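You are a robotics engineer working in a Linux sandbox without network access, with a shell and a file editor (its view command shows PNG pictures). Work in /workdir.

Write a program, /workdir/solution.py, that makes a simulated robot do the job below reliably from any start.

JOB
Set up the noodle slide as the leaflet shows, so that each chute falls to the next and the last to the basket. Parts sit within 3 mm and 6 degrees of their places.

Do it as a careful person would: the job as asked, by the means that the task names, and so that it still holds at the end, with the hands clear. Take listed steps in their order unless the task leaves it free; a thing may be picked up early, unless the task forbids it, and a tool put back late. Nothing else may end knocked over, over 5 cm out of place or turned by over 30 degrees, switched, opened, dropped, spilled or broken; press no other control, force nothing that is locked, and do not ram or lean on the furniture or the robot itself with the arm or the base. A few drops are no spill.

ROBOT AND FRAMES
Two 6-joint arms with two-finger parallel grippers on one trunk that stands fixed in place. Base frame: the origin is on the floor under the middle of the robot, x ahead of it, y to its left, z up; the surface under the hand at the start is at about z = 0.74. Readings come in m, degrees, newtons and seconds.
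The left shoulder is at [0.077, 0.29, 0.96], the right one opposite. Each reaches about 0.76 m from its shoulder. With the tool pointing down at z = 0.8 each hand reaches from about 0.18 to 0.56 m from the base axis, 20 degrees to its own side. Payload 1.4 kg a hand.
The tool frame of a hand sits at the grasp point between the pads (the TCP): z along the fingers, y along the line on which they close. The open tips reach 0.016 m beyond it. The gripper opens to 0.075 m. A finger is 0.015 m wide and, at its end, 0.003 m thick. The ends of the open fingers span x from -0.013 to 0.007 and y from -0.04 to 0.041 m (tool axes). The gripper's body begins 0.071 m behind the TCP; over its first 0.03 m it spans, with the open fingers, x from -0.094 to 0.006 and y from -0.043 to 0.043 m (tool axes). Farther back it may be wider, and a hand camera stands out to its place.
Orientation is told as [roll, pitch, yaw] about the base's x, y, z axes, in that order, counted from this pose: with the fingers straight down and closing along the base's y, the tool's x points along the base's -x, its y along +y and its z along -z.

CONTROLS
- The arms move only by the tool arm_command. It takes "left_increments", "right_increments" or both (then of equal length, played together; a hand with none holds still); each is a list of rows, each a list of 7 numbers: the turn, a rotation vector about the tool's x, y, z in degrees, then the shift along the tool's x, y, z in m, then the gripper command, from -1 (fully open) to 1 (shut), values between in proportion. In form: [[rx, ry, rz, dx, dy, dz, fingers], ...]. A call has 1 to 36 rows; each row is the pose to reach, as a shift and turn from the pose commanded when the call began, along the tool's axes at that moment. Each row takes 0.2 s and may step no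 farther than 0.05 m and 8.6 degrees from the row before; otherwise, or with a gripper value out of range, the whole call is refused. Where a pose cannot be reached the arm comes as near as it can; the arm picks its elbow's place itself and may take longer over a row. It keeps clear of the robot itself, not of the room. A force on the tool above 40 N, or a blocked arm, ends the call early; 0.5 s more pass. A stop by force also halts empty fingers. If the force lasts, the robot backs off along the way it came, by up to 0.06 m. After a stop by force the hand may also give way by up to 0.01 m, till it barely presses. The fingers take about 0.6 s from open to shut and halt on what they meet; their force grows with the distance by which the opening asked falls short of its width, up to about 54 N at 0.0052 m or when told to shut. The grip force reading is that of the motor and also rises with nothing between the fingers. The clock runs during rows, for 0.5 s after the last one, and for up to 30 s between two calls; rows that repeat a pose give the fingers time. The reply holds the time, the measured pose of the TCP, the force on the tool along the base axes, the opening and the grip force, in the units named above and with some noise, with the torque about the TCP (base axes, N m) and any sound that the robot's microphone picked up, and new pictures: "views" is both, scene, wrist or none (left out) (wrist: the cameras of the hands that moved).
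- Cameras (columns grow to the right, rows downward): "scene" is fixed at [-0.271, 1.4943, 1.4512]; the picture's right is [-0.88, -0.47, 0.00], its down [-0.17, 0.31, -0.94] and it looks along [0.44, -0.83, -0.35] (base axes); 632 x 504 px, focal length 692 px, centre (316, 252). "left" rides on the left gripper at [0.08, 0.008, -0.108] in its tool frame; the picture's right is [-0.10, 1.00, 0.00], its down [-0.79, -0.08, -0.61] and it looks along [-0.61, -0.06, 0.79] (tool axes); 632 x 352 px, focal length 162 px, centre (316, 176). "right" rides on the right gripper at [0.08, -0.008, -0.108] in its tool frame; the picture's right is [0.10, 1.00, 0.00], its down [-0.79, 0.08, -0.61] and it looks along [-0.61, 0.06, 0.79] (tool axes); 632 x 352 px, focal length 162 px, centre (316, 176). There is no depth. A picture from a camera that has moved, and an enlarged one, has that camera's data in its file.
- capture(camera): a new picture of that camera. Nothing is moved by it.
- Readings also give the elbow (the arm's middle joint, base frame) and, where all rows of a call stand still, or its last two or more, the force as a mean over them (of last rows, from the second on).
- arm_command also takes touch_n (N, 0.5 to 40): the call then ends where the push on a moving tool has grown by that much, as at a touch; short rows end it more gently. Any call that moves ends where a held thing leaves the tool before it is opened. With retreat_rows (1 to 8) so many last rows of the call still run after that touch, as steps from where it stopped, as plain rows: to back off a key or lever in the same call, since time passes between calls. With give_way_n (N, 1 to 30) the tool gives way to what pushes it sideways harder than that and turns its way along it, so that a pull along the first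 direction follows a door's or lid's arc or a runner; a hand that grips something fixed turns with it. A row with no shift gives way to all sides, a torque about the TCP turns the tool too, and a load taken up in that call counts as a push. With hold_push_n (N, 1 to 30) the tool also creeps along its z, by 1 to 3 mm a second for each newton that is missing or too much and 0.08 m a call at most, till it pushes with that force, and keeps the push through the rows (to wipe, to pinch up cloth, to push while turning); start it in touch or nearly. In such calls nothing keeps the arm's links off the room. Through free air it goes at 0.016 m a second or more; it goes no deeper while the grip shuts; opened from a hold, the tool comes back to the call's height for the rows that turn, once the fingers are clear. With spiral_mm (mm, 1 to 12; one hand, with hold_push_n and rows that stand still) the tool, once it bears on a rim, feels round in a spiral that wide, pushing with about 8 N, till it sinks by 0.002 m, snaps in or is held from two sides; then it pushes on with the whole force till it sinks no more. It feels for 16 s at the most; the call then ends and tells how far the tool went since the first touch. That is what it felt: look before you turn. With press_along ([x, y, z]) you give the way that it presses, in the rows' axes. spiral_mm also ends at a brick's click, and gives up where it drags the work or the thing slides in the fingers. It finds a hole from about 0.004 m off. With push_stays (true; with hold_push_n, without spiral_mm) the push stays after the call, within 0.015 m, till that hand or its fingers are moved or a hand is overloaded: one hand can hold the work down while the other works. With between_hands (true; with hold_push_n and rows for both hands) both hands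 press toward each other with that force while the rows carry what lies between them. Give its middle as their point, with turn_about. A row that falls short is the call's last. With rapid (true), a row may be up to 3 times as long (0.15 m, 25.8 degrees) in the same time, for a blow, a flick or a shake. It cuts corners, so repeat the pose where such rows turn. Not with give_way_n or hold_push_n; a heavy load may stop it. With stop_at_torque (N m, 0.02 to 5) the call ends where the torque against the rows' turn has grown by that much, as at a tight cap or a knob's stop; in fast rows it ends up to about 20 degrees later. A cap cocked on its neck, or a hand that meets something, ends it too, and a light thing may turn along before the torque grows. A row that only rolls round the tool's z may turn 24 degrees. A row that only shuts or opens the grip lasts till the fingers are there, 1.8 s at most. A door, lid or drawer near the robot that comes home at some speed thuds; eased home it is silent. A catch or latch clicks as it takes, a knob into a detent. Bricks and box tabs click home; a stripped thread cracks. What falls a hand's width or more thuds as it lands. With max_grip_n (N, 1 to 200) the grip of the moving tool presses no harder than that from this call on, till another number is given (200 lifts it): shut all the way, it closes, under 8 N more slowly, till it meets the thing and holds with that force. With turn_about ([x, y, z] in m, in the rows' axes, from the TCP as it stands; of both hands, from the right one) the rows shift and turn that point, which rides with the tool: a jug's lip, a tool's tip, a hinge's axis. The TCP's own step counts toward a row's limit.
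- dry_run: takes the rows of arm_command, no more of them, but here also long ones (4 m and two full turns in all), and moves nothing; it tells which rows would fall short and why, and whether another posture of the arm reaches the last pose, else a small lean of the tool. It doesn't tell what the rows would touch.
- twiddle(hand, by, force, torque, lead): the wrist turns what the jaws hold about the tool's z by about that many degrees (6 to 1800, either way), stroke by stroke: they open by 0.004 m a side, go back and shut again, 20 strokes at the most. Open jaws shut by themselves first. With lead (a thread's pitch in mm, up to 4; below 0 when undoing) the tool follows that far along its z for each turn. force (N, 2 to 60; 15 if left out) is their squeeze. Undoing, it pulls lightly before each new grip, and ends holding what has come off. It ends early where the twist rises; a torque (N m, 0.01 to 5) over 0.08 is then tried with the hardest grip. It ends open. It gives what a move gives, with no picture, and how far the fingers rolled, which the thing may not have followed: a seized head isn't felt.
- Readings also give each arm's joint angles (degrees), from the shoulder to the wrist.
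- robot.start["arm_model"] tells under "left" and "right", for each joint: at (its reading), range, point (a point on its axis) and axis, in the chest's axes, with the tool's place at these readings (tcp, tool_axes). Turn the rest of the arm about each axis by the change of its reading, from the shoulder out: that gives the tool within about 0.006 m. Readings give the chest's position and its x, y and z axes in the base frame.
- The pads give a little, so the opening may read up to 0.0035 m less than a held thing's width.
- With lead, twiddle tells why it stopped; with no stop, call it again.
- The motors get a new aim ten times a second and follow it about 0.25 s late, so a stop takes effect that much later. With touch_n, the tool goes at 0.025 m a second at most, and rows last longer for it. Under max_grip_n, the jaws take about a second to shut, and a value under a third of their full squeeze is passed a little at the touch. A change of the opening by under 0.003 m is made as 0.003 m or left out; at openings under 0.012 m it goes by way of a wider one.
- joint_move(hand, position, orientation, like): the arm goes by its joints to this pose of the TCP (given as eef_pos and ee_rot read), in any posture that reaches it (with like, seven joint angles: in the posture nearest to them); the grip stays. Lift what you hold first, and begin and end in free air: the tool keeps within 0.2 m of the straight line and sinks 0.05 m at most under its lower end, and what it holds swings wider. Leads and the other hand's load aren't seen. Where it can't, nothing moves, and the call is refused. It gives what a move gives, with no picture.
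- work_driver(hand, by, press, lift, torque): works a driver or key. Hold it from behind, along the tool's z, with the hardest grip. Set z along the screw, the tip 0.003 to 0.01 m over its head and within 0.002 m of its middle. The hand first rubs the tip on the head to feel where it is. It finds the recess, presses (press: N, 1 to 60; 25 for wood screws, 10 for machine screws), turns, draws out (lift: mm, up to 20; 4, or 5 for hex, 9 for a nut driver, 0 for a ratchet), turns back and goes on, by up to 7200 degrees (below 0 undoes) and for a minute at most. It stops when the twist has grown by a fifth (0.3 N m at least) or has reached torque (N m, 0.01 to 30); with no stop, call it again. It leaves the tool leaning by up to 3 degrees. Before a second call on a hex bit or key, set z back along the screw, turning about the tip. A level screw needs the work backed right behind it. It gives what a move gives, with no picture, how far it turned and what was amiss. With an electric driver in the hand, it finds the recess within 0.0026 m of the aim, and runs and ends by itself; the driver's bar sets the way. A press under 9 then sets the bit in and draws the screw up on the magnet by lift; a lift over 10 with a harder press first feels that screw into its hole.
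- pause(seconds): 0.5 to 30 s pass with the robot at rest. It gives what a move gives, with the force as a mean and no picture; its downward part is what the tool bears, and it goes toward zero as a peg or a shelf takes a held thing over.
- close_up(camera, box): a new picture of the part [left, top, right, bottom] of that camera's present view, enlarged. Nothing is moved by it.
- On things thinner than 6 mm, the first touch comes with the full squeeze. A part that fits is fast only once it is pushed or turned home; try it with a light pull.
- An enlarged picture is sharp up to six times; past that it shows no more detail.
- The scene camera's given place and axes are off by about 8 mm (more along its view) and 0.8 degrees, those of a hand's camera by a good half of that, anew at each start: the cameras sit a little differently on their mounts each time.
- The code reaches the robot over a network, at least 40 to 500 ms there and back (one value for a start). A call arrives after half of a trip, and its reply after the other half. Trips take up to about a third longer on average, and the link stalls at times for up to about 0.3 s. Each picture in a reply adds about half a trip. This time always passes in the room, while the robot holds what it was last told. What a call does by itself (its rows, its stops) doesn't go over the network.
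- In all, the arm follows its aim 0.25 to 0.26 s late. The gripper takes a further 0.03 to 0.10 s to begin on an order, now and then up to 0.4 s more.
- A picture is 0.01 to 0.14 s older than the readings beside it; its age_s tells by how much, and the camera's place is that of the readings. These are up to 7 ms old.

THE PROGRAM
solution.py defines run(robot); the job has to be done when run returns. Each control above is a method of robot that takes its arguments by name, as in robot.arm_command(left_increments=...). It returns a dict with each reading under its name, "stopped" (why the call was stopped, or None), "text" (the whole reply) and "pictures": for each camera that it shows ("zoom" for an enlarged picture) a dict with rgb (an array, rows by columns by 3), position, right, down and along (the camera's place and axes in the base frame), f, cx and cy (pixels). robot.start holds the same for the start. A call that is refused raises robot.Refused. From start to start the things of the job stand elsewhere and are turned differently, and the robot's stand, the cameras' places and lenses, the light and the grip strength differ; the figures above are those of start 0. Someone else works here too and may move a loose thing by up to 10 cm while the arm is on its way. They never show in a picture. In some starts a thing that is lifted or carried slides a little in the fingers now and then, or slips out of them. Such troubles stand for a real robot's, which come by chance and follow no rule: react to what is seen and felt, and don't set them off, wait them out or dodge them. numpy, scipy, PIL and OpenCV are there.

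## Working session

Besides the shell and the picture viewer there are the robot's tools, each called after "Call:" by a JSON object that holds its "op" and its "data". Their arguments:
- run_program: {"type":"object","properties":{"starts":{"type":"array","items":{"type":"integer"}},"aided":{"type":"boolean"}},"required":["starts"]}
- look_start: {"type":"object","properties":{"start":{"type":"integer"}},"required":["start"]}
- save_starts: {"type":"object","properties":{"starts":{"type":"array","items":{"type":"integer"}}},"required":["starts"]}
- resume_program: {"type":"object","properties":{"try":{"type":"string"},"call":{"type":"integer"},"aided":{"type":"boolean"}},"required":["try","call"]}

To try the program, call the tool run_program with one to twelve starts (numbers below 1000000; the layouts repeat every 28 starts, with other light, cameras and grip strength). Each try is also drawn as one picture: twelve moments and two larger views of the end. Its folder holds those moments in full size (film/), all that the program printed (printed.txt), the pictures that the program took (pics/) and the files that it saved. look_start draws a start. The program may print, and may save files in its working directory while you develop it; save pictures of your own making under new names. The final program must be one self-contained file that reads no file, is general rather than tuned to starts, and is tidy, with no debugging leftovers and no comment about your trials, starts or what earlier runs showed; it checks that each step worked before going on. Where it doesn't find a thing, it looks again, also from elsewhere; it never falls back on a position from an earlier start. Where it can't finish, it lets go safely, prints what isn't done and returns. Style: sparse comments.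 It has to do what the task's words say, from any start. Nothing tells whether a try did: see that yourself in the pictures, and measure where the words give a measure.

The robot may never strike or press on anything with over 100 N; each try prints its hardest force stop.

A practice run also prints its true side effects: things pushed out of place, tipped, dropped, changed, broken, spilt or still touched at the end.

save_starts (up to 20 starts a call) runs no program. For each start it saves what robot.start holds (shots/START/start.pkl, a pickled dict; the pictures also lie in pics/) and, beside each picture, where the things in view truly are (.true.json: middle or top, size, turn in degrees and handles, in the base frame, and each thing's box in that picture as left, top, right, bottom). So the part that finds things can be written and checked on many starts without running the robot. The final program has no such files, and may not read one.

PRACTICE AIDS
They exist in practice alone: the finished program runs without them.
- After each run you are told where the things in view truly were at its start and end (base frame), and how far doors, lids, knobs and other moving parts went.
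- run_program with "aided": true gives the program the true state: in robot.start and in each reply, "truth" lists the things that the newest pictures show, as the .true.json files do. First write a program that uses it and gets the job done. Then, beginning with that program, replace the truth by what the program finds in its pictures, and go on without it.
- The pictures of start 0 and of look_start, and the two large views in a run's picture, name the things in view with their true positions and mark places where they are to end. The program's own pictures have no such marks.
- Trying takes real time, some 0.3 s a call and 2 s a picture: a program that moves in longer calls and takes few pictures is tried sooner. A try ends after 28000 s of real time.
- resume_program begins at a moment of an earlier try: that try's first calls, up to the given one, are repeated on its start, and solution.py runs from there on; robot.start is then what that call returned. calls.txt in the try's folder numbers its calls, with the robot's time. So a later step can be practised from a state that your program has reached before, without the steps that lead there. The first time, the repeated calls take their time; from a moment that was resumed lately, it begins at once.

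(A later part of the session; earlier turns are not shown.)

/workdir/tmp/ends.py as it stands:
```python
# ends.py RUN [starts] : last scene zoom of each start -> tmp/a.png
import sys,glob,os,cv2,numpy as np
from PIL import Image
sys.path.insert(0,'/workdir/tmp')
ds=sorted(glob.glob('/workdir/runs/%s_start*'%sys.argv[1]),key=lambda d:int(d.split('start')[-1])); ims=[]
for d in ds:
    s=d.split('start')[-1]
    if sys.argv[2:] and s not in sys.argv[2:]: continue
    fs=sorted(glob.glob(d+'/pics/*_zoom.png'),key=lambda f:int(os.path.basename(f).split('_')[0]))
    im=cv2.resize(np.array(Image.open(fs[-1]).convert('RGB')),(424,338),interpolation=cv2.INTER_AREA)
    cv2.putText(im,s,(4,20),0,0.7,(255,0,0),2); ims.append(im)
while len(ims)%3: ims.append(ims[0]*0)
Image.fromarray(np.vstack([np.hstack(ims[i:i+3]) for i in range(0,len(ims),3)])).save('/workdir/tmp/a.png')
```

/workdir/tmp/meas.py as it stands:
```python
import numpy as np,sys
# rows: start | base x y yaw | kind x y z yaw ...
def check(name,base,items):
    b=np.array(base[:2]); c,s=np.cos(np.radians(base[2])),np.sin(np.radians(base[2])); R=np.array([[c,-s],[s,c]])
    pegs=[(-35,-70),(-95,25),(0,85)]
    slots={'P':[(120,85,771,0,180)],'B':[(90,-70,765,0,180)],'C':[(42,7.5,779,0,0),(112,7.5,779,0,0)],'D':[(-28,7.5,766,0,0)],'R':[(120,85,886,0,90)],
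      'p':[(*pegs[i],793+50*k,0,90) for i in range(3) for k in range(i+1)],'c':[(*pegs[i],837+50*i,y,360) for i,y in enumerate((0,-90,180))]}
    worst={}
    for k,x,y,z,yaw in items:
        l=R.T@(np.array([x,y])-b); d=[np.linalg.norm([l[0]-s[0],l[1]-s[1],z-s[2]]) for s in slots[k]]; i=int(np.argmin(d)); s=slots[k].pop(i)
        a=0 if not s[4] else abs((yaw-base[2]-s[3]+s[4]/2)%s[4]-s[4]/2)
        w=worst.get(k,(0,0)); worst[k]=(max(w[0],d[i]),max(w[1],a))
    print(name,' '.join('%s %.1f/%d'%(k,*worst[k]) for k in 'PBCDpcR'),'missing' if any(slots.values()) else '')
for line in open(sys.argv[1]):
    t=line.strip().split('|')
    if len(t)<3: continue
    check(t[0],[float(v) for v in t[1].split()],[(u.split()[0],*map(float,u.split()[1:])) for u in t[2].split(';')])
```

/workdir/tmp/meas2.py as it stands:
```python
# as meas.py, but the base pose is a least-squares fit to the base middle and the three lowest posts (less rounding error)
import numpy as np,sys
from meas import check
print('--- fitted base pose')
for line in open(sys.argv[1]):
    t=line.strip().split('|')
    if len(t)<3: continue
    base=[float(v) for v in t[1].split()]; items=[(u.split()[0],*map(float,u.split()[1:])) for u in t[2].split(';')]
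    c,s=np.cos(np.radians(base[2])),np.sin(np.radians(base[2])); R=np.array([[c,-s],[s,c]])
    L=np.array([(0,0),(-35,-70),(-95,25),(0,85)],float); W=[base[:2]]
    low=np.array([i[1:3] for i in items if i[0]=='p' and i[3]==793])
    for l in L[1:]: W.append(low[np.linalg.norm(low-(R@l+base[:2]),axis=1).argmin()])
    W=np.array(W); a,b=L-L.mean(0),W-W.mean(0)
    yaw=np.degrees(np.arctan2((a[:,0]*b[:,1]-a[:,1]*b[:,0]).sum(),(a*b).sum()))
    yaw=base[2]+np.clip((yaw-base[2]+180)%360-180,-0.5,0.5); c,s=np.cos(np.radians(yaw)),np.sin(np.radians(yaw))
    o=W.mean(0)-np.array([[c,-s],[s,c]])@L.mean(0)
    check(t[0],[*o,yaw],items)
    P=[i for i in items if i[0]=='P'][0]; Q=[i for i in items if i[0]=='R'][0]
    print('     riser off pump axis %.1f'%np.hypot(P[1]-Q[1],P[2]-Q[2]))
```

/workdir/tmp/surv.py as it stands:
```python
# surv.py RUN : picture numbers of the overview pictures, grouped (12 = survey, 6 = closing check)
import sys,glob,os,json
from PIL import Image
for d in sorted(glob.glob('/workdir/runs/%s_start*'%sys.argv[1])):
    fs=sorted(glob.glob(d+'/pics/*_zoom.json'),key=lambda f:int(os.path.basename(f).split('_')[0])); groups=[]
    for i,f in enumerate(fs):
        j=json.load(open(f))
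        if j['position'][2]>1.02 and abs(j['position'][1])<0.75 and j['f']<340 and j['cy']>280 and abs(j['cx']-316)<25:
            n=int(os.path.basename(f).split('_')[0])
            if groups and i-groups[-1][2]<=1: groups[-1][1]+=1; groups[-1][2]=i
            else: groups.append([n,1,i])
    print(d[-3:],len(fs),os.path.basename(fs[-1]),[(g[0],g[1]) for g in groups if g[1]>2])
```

```bash
cd /workdir && cmp solution.py tmp/final3.py && cmp solution.py runs/053_start246/solution.py && echo "solution.py is the tested build" && cat > tmp/m3.txt <<'EOF'
246|493 33 -91|p 520 128 793 -1;c 520 128 887 179;p 578 32 843 86;p 424 69 793 -1;c 424 70 837 -92;p 578 32 793 179;p 520 128 843 -1;p 579 32 893 175;c 578 31 937 85;C 500 -9 779 0;C 499 -79 779 0;B 423 -56 765 89;D 503 61 766 0;P 576 -88 771 -91;R 576 -88 886 -1
247|532 -19 -85|p 459 10 793 -85;c 550 77 887 -176;p 549 78 793 4;p 616 -12 793 5;c 459 10 837 -85;p 617 -12 843 -85;p 549 77 843 -86;p 617 -12 893 95;c 617 -13 937 95;C 543 -60 779 0;C 550 -130 779 0;B 471 -116 765 95;D 538 9 766 0;P 627 -132 771 95;R 627 -132 886 4
248|510 -20 -91|p 537 75 843 -1;c 595 -22 937 89;p 537 75 793 -1;p 595 -21 843 -91;c 538 75 887 179;p 595 -21 893 88;p 441 17 793 -91;p 595 -21 793 -91;c 441 17 837 -90;C 516 -131 779 0;C 516 -61 779 0;B 437 -109 765 89;D 519 7 766 0;P 593 -142 771 89;R 593 -141 886 -2
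249|524 35 -92|p 456 72 793 -2;c 610 32 937 87;p 553 128 843 -1;p 552 129 793 -2;c 456 73 837 -92;p 609 32 793 178;p 609 32 843 -93;p 610 32 893 -3;c 553 129 887 179;C 530 -77 779 0;C 532 -8 779 0;B 451 -54 765 88;D 534 62 766 0;P 605 -88 771 -91;R 605 -88 886 0
250|533 34 -89|p 557 129 793 1;c 463 69 837 -89;p 557 129 843 0;p 619 36 793 -90;c 558 129 887 180;p 619 36 843 -90;p 463 68 793 -89;p 619 36 893 0;c 619 35 937 90;C 542 -8 779 0;C 544 -79 779 0;B 466 -58 765 91;D 542 61 766 0;P 621 -84 771 -89;R 621 -84 886 1
251|537 27 -91|p 564 121 793 -92;c 468 63 837 -90;p 622 26 893 89;p 622 26 793 -91;c 622 25 937 89;p 622 26 843 -91;p 468 63 793 -91;p 564 121 843 -92;c 564 121 887 178;C 545 -15 779 0;C 544 -85 779 0;B 466 -63 765 89;D 545 55 766 0;P 620 -94 771 88;R 621 -94 886 -2
252|499 30 -91|p 430 66 793 -91;c 430 67 837 -91;p 585 28 893 -1;p 527 124 793 -2;c 527 124 887 179;p 585 28 843 89;p 527 124 843 -1;p 585 28 793 -91;c 585 28 937 89;C 507 -12 779 0;C 505 -81 779 0;B 426 -59 765 88;D 507 58 766 0;P 582 -93 771 -91;R 582 -92 886 -1
253|485 135 169|p 533 197 793 -12;c 573 91 887 77;p 468 51 893 -100;p 573 91 793 -12;c 534 196 837 168;p 468 52 843 -100;p 573 91 843 -12;p 468 52 793 -11;c 468 51 937 -9;C 374 150 779 0;C 443 136 779 0;B 411 222 765 169;D 511 122 766 0;P 351 76 771 -11;R 352 76 886 -11
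254|495 1 -172|p 520 75 793 9;c 593 -11 887 98;p 593 -10 843 -172;p 507 -83 793 -82;c 520 75 837 -171;p 507 -83 893 -83;p 592 -10 793 -82;p 507 -83 843 -83;c 507 -83 937 7;C 455 -13 779 0;C 386 -22 779 0;B 397 57 765 -172;D 524 -4 766 0;P 388 -99 771 -172;R 389 -99 886 8
265|506 -14 -90|p 435 21 793 0;c 435 22 837 -90;p 591 -12 893 1;p 591 -13 793 -89;c 531 82 887 179;p 530 82 843 90;p 530 82 793 -90;p 591 -12 843 -179;c 591 -13 937 91;C 515 -127 779 0;C 514 -56 779 0;B 437 -106 765 90;D 513 14 766 0;P 591 -132 771 90;R 591 -132 886 0
EOF
cd tmp && python3 meas2.py m3.txt | grep -v "off pump"; echo printed:; cat ../runs/053_start*/printed.txt; python3 surv.py 053; python3 ends.py 053
```

```text
solution.py is the tested build
246 P 0.5/0 B 1.6/0 C 0.5/0 D 2.0/0 p 1.1/4 c 0.9/4 R 0.5/0 
247 P 0.9/0 B 1.5/0 C 0.8/0 D 1.1/0 p 0.9/1 c 1.6/1 R 0.9/1 
248 P 0.5/0 B 1.5/0 C 1.4/0 D 1.3/0 p 0.9/1 c 1.4/1 R 0.5/1 
249 P 0.3/1 B 1.5/0 C 2.4/0 D 1.7/0 p 1.3/1 c 1.1/1 R 0.3/2 
250 P 1.0/0 B 1.6/0 C 1.9/0 D 2.3/0 p 1.1/1 c 1.7/1 R 1.0/0 
251 P 0.5/1 B 1.4/0 C 1.5/0 D 0.1/0 p 0.6/1 c 0.6/1 R 1.2/1 
252 P 1.5/0 B 1.5/1 C 1.2/0 D 0.1/0 p 1.5/1 c 1.5/0 R 0.5/0 
253 P 1.5/0 B 1.5/0 C 1.1/0 D 0.3/0 p 1.4/1 c 1.7/2 R 1.8/0 
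254 P 0.9/0 B 1.2/0 C 0.9/0 D 1.5/0 p 0.8/1 c 0.6/1 R 1.3/0 
265 P 2.0/0 B 2.2/0 C 1.8/0 D 0.5/0 p 2.0/1 c 1.4/1 R 2.0/0 
--- fitted base pose
246 P 0.4/0 B 1.2/0 C 0.1/0 D 1.8/0 p 0.8/4 c 0.9/4 R 0.4/0 
247 P 0.8/0 B 2.3/0 C 1.6/0 D 1.3/0 p 0.8/0 c 1.4/0 R 0.8/0 
248 P 0.8/0 B 1.6/0 C 1.0/0 D 1.5/0 p 0.3/0 c 1.0/1 R 0.3/0 
249 P 0.3/0 B 1.2/0 C 2.0/0 D 1.5/0 p 1.2/1 c 1.1/1 R 0.3/1 
250 P 0.5/0 B 1.2/0 C 1.5/0 D 1.9/0 p 0.6/1 c 1.2/1 R 0.5/0 
251 P 0.5/1 B 1.1/0 C 1.1/0 D 0.3/0 p 0.6/1 c 0.6/1 R 0.9/1 
252 P 0.9/0 B 1.6/0 C 1.5/0 D 0.8/0 p 0.5/0 c 0.8/0 R 0.1/0 
253 P 0.7/0 B 0.6/0 C 0.8/0 D 0.2/0 p 0.7/1 c 1.1/2 R 1.7/0 
254 P 1.0/0 B 1.3/0 C 0.9/0 D 1.6/0 p 0.6/1 c 0.9/1 R 1.4/0 
265 P 1.2/0 B 1.9/0 C 1.7/0 D 0.5/0 p 0.9/0 c 1.3/1 R 1.2/0 
printed:
246 410 1016_zoom.json [(41, 12), (736, 12), (770, 12), (1003, 6)]
247 435 1195_zoom.json [(42, 12), (1182, 6)]
248 380 985_zoom.json [(42, 12), (451, 12), (972, 6)]
249 393 1022_zoom.json [(42, 12), (685, 12), (1009, 6)]
250 373 985_zoom.json [(41, 12), (972, 6)]
251 417 1126_zoom.json [(43, 12), (86, 12), (127, 12), (423, 12), (1113, 6)]
252 348 842_zoom.json [(41, 12), (829, 6)]
253 371 913_zoom.json [(38, 12), (130, 12), (900, 6)]
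254 406 1104_zoom.json [(41, 12), (1091, 6)]
265 372 933_zoom.json [(42, 12), (773, 12), (920, 6)]
```

View /workdir/tmp/a.png

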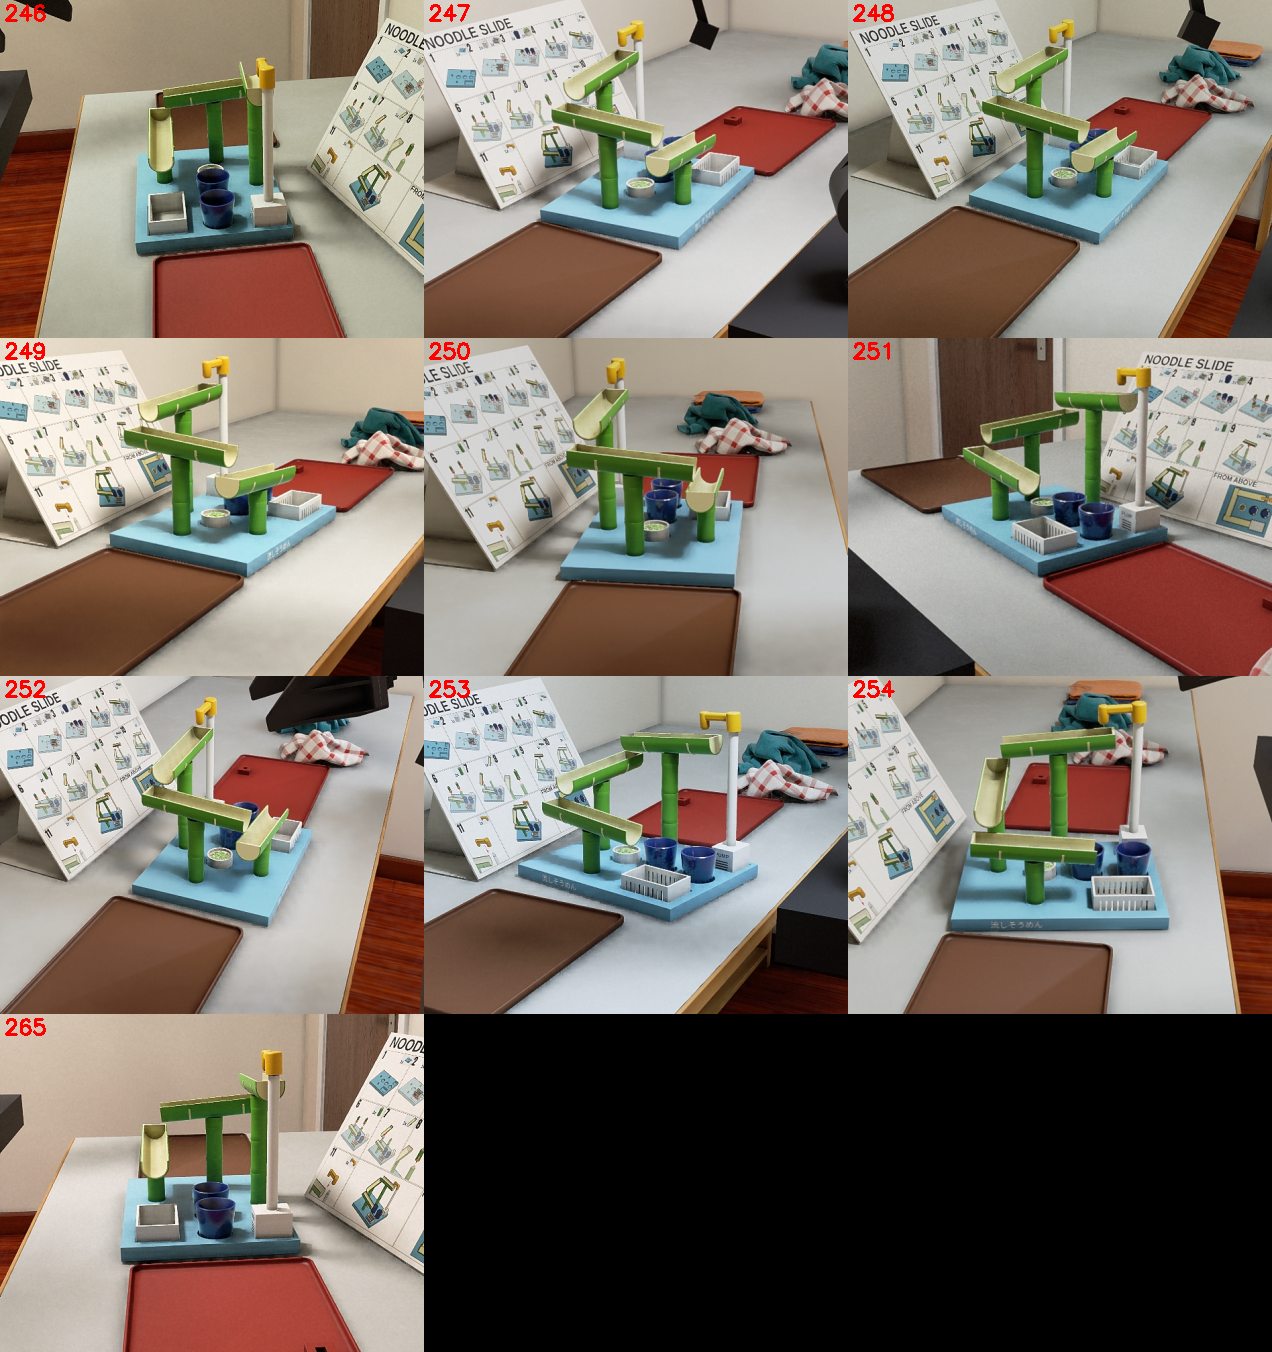

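```bash
cd /workdir && cmp solution.py tmp/final3.py && echo same; cd /workdir/tmp && cat before.py; timeout 120 python3 before.py 053:246:736:6 053:246:770:6 053:248:451:6 053:249:685:6 053:251:86:6 053:251:127:6 053:251:423:6 053:253:130:6 053:265:773:6; ls -la a.png
```

```text
same
# before.py RUN:START:N:K ... : the K pictures before number N, a row each
import sys,glob,os,cv2,numpy as np
from PIL import Image
rows=[]
for a in sys.argv[1:]:
    r,s,n,k=a.split(':'); n,k=int(n),int(k)
    fs=sorted(glob.glob('/workdir/runs/%s_start%s/pics/*_zoom.png'%(r,s)),key=lambda f:int(os.path.basename(f).split('_')[0]))
    fs=[f for f in fs if int(os.path.basename(f).split('_')[0])<n][-k:]; ims=[]
    for f in fs:
        im=cv2.resize(np.array(Image.open(f).convert('RGB')),(280,180),interpolation=cv2.INTER_AREA)
        cv2.putText(im,s+':'+os.path.basename(f).split('_')[0],(4,16),0,0.55,(255,0,255),2); ims.append(im)
    while len(ims)%6: ims.append(ims[0]*0)
    rows+=[np.hstack(ims[i:i+6]) for i in range(0,len(ims),6)]
Image.fromarray(np.vstack(rows)).save('/workdir/tmp/a.png')
-rw-r--r-- 1 agent agent 3905658 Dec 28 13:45 a.png
```

View /workdir/tmp/a.png

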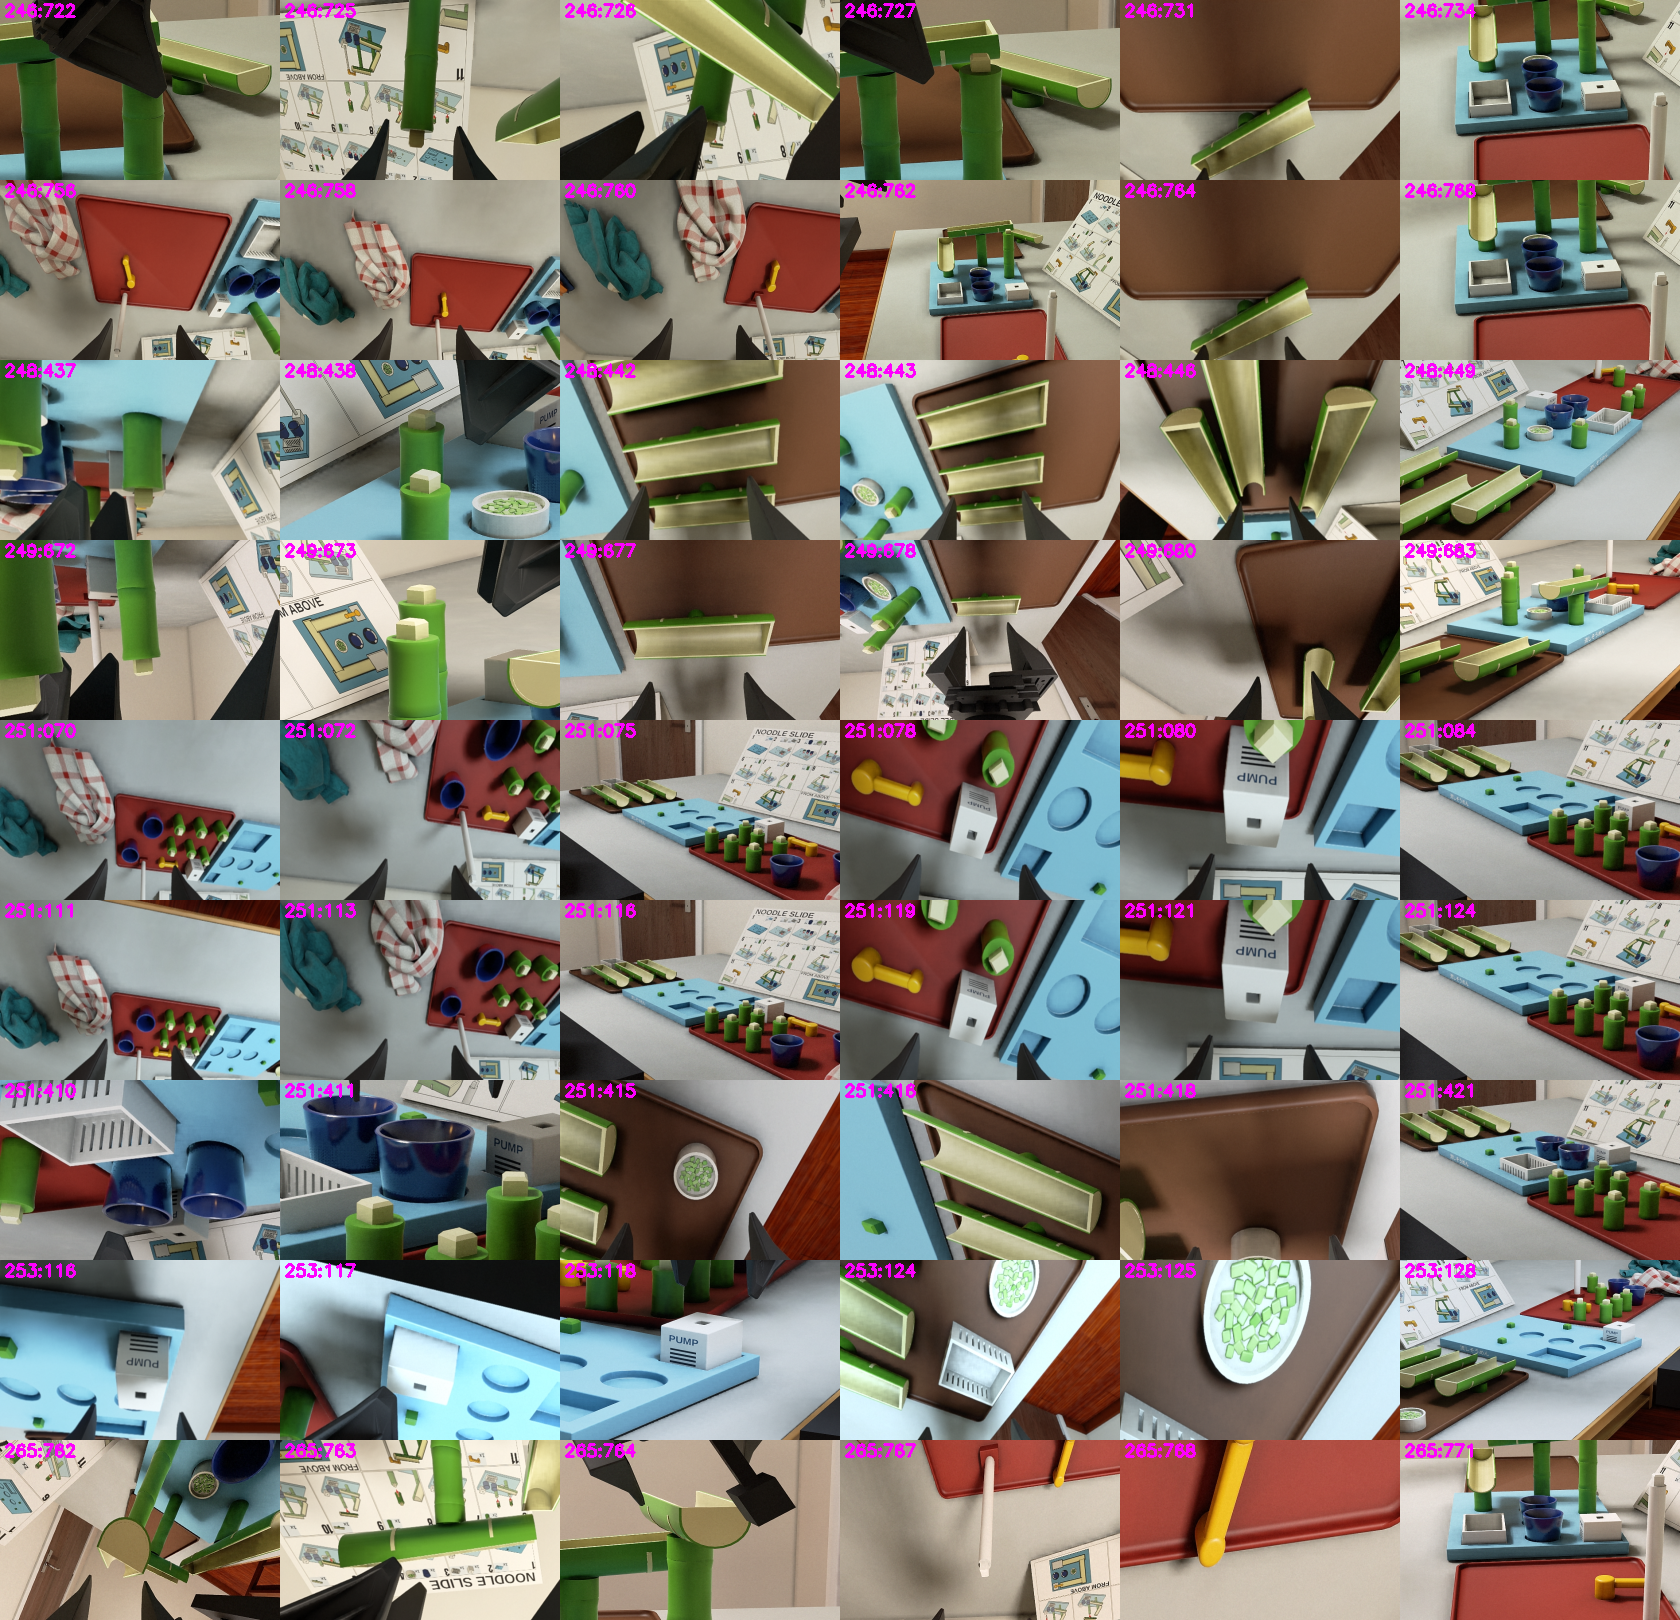

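```bash
cd /workdir/runs/053_start248 && ls && wc -l calls.txt && grep -n -i -E "stop|force|block" calls.txt | cut -c1-260 | head -40; head -c 600 calls.txt
```

```text
calls.txt
film
film.png
pics
printed.txt
solution.py
922 calls.txt
1 4.7 s arm_command
2 7.5 s arm_command
3 7.7 s close_up
4 8.2 s close_up
5 12.1 s arm_command
6 12.2 s close_up
7 17.4 s arm_command
8 17.6 s close_up
9 21.4 s arm_command
10 21.6 s close_up
11 24.4 s arm_command
12 24.5 s close_up
13 24.8 s close_up
14 28.2 s arm_command
15 33.1 s arm_command
16 37.8 s arm_command
17 37.9 s close_up
18 41.9 s arm_command
19 42.0 s close_up
20 47.2 s arm_command
21 47.4 s close_up
22 51.2 s arm_command
23 51.4 s close_up
24 54.2 s arm_command
25 54.3 s close_up
26 54.6 s close_up
27 57.8 s arm_command
28 59.5 s arm_command
29 64.5 s arm_command
30 64.7 s clos
```

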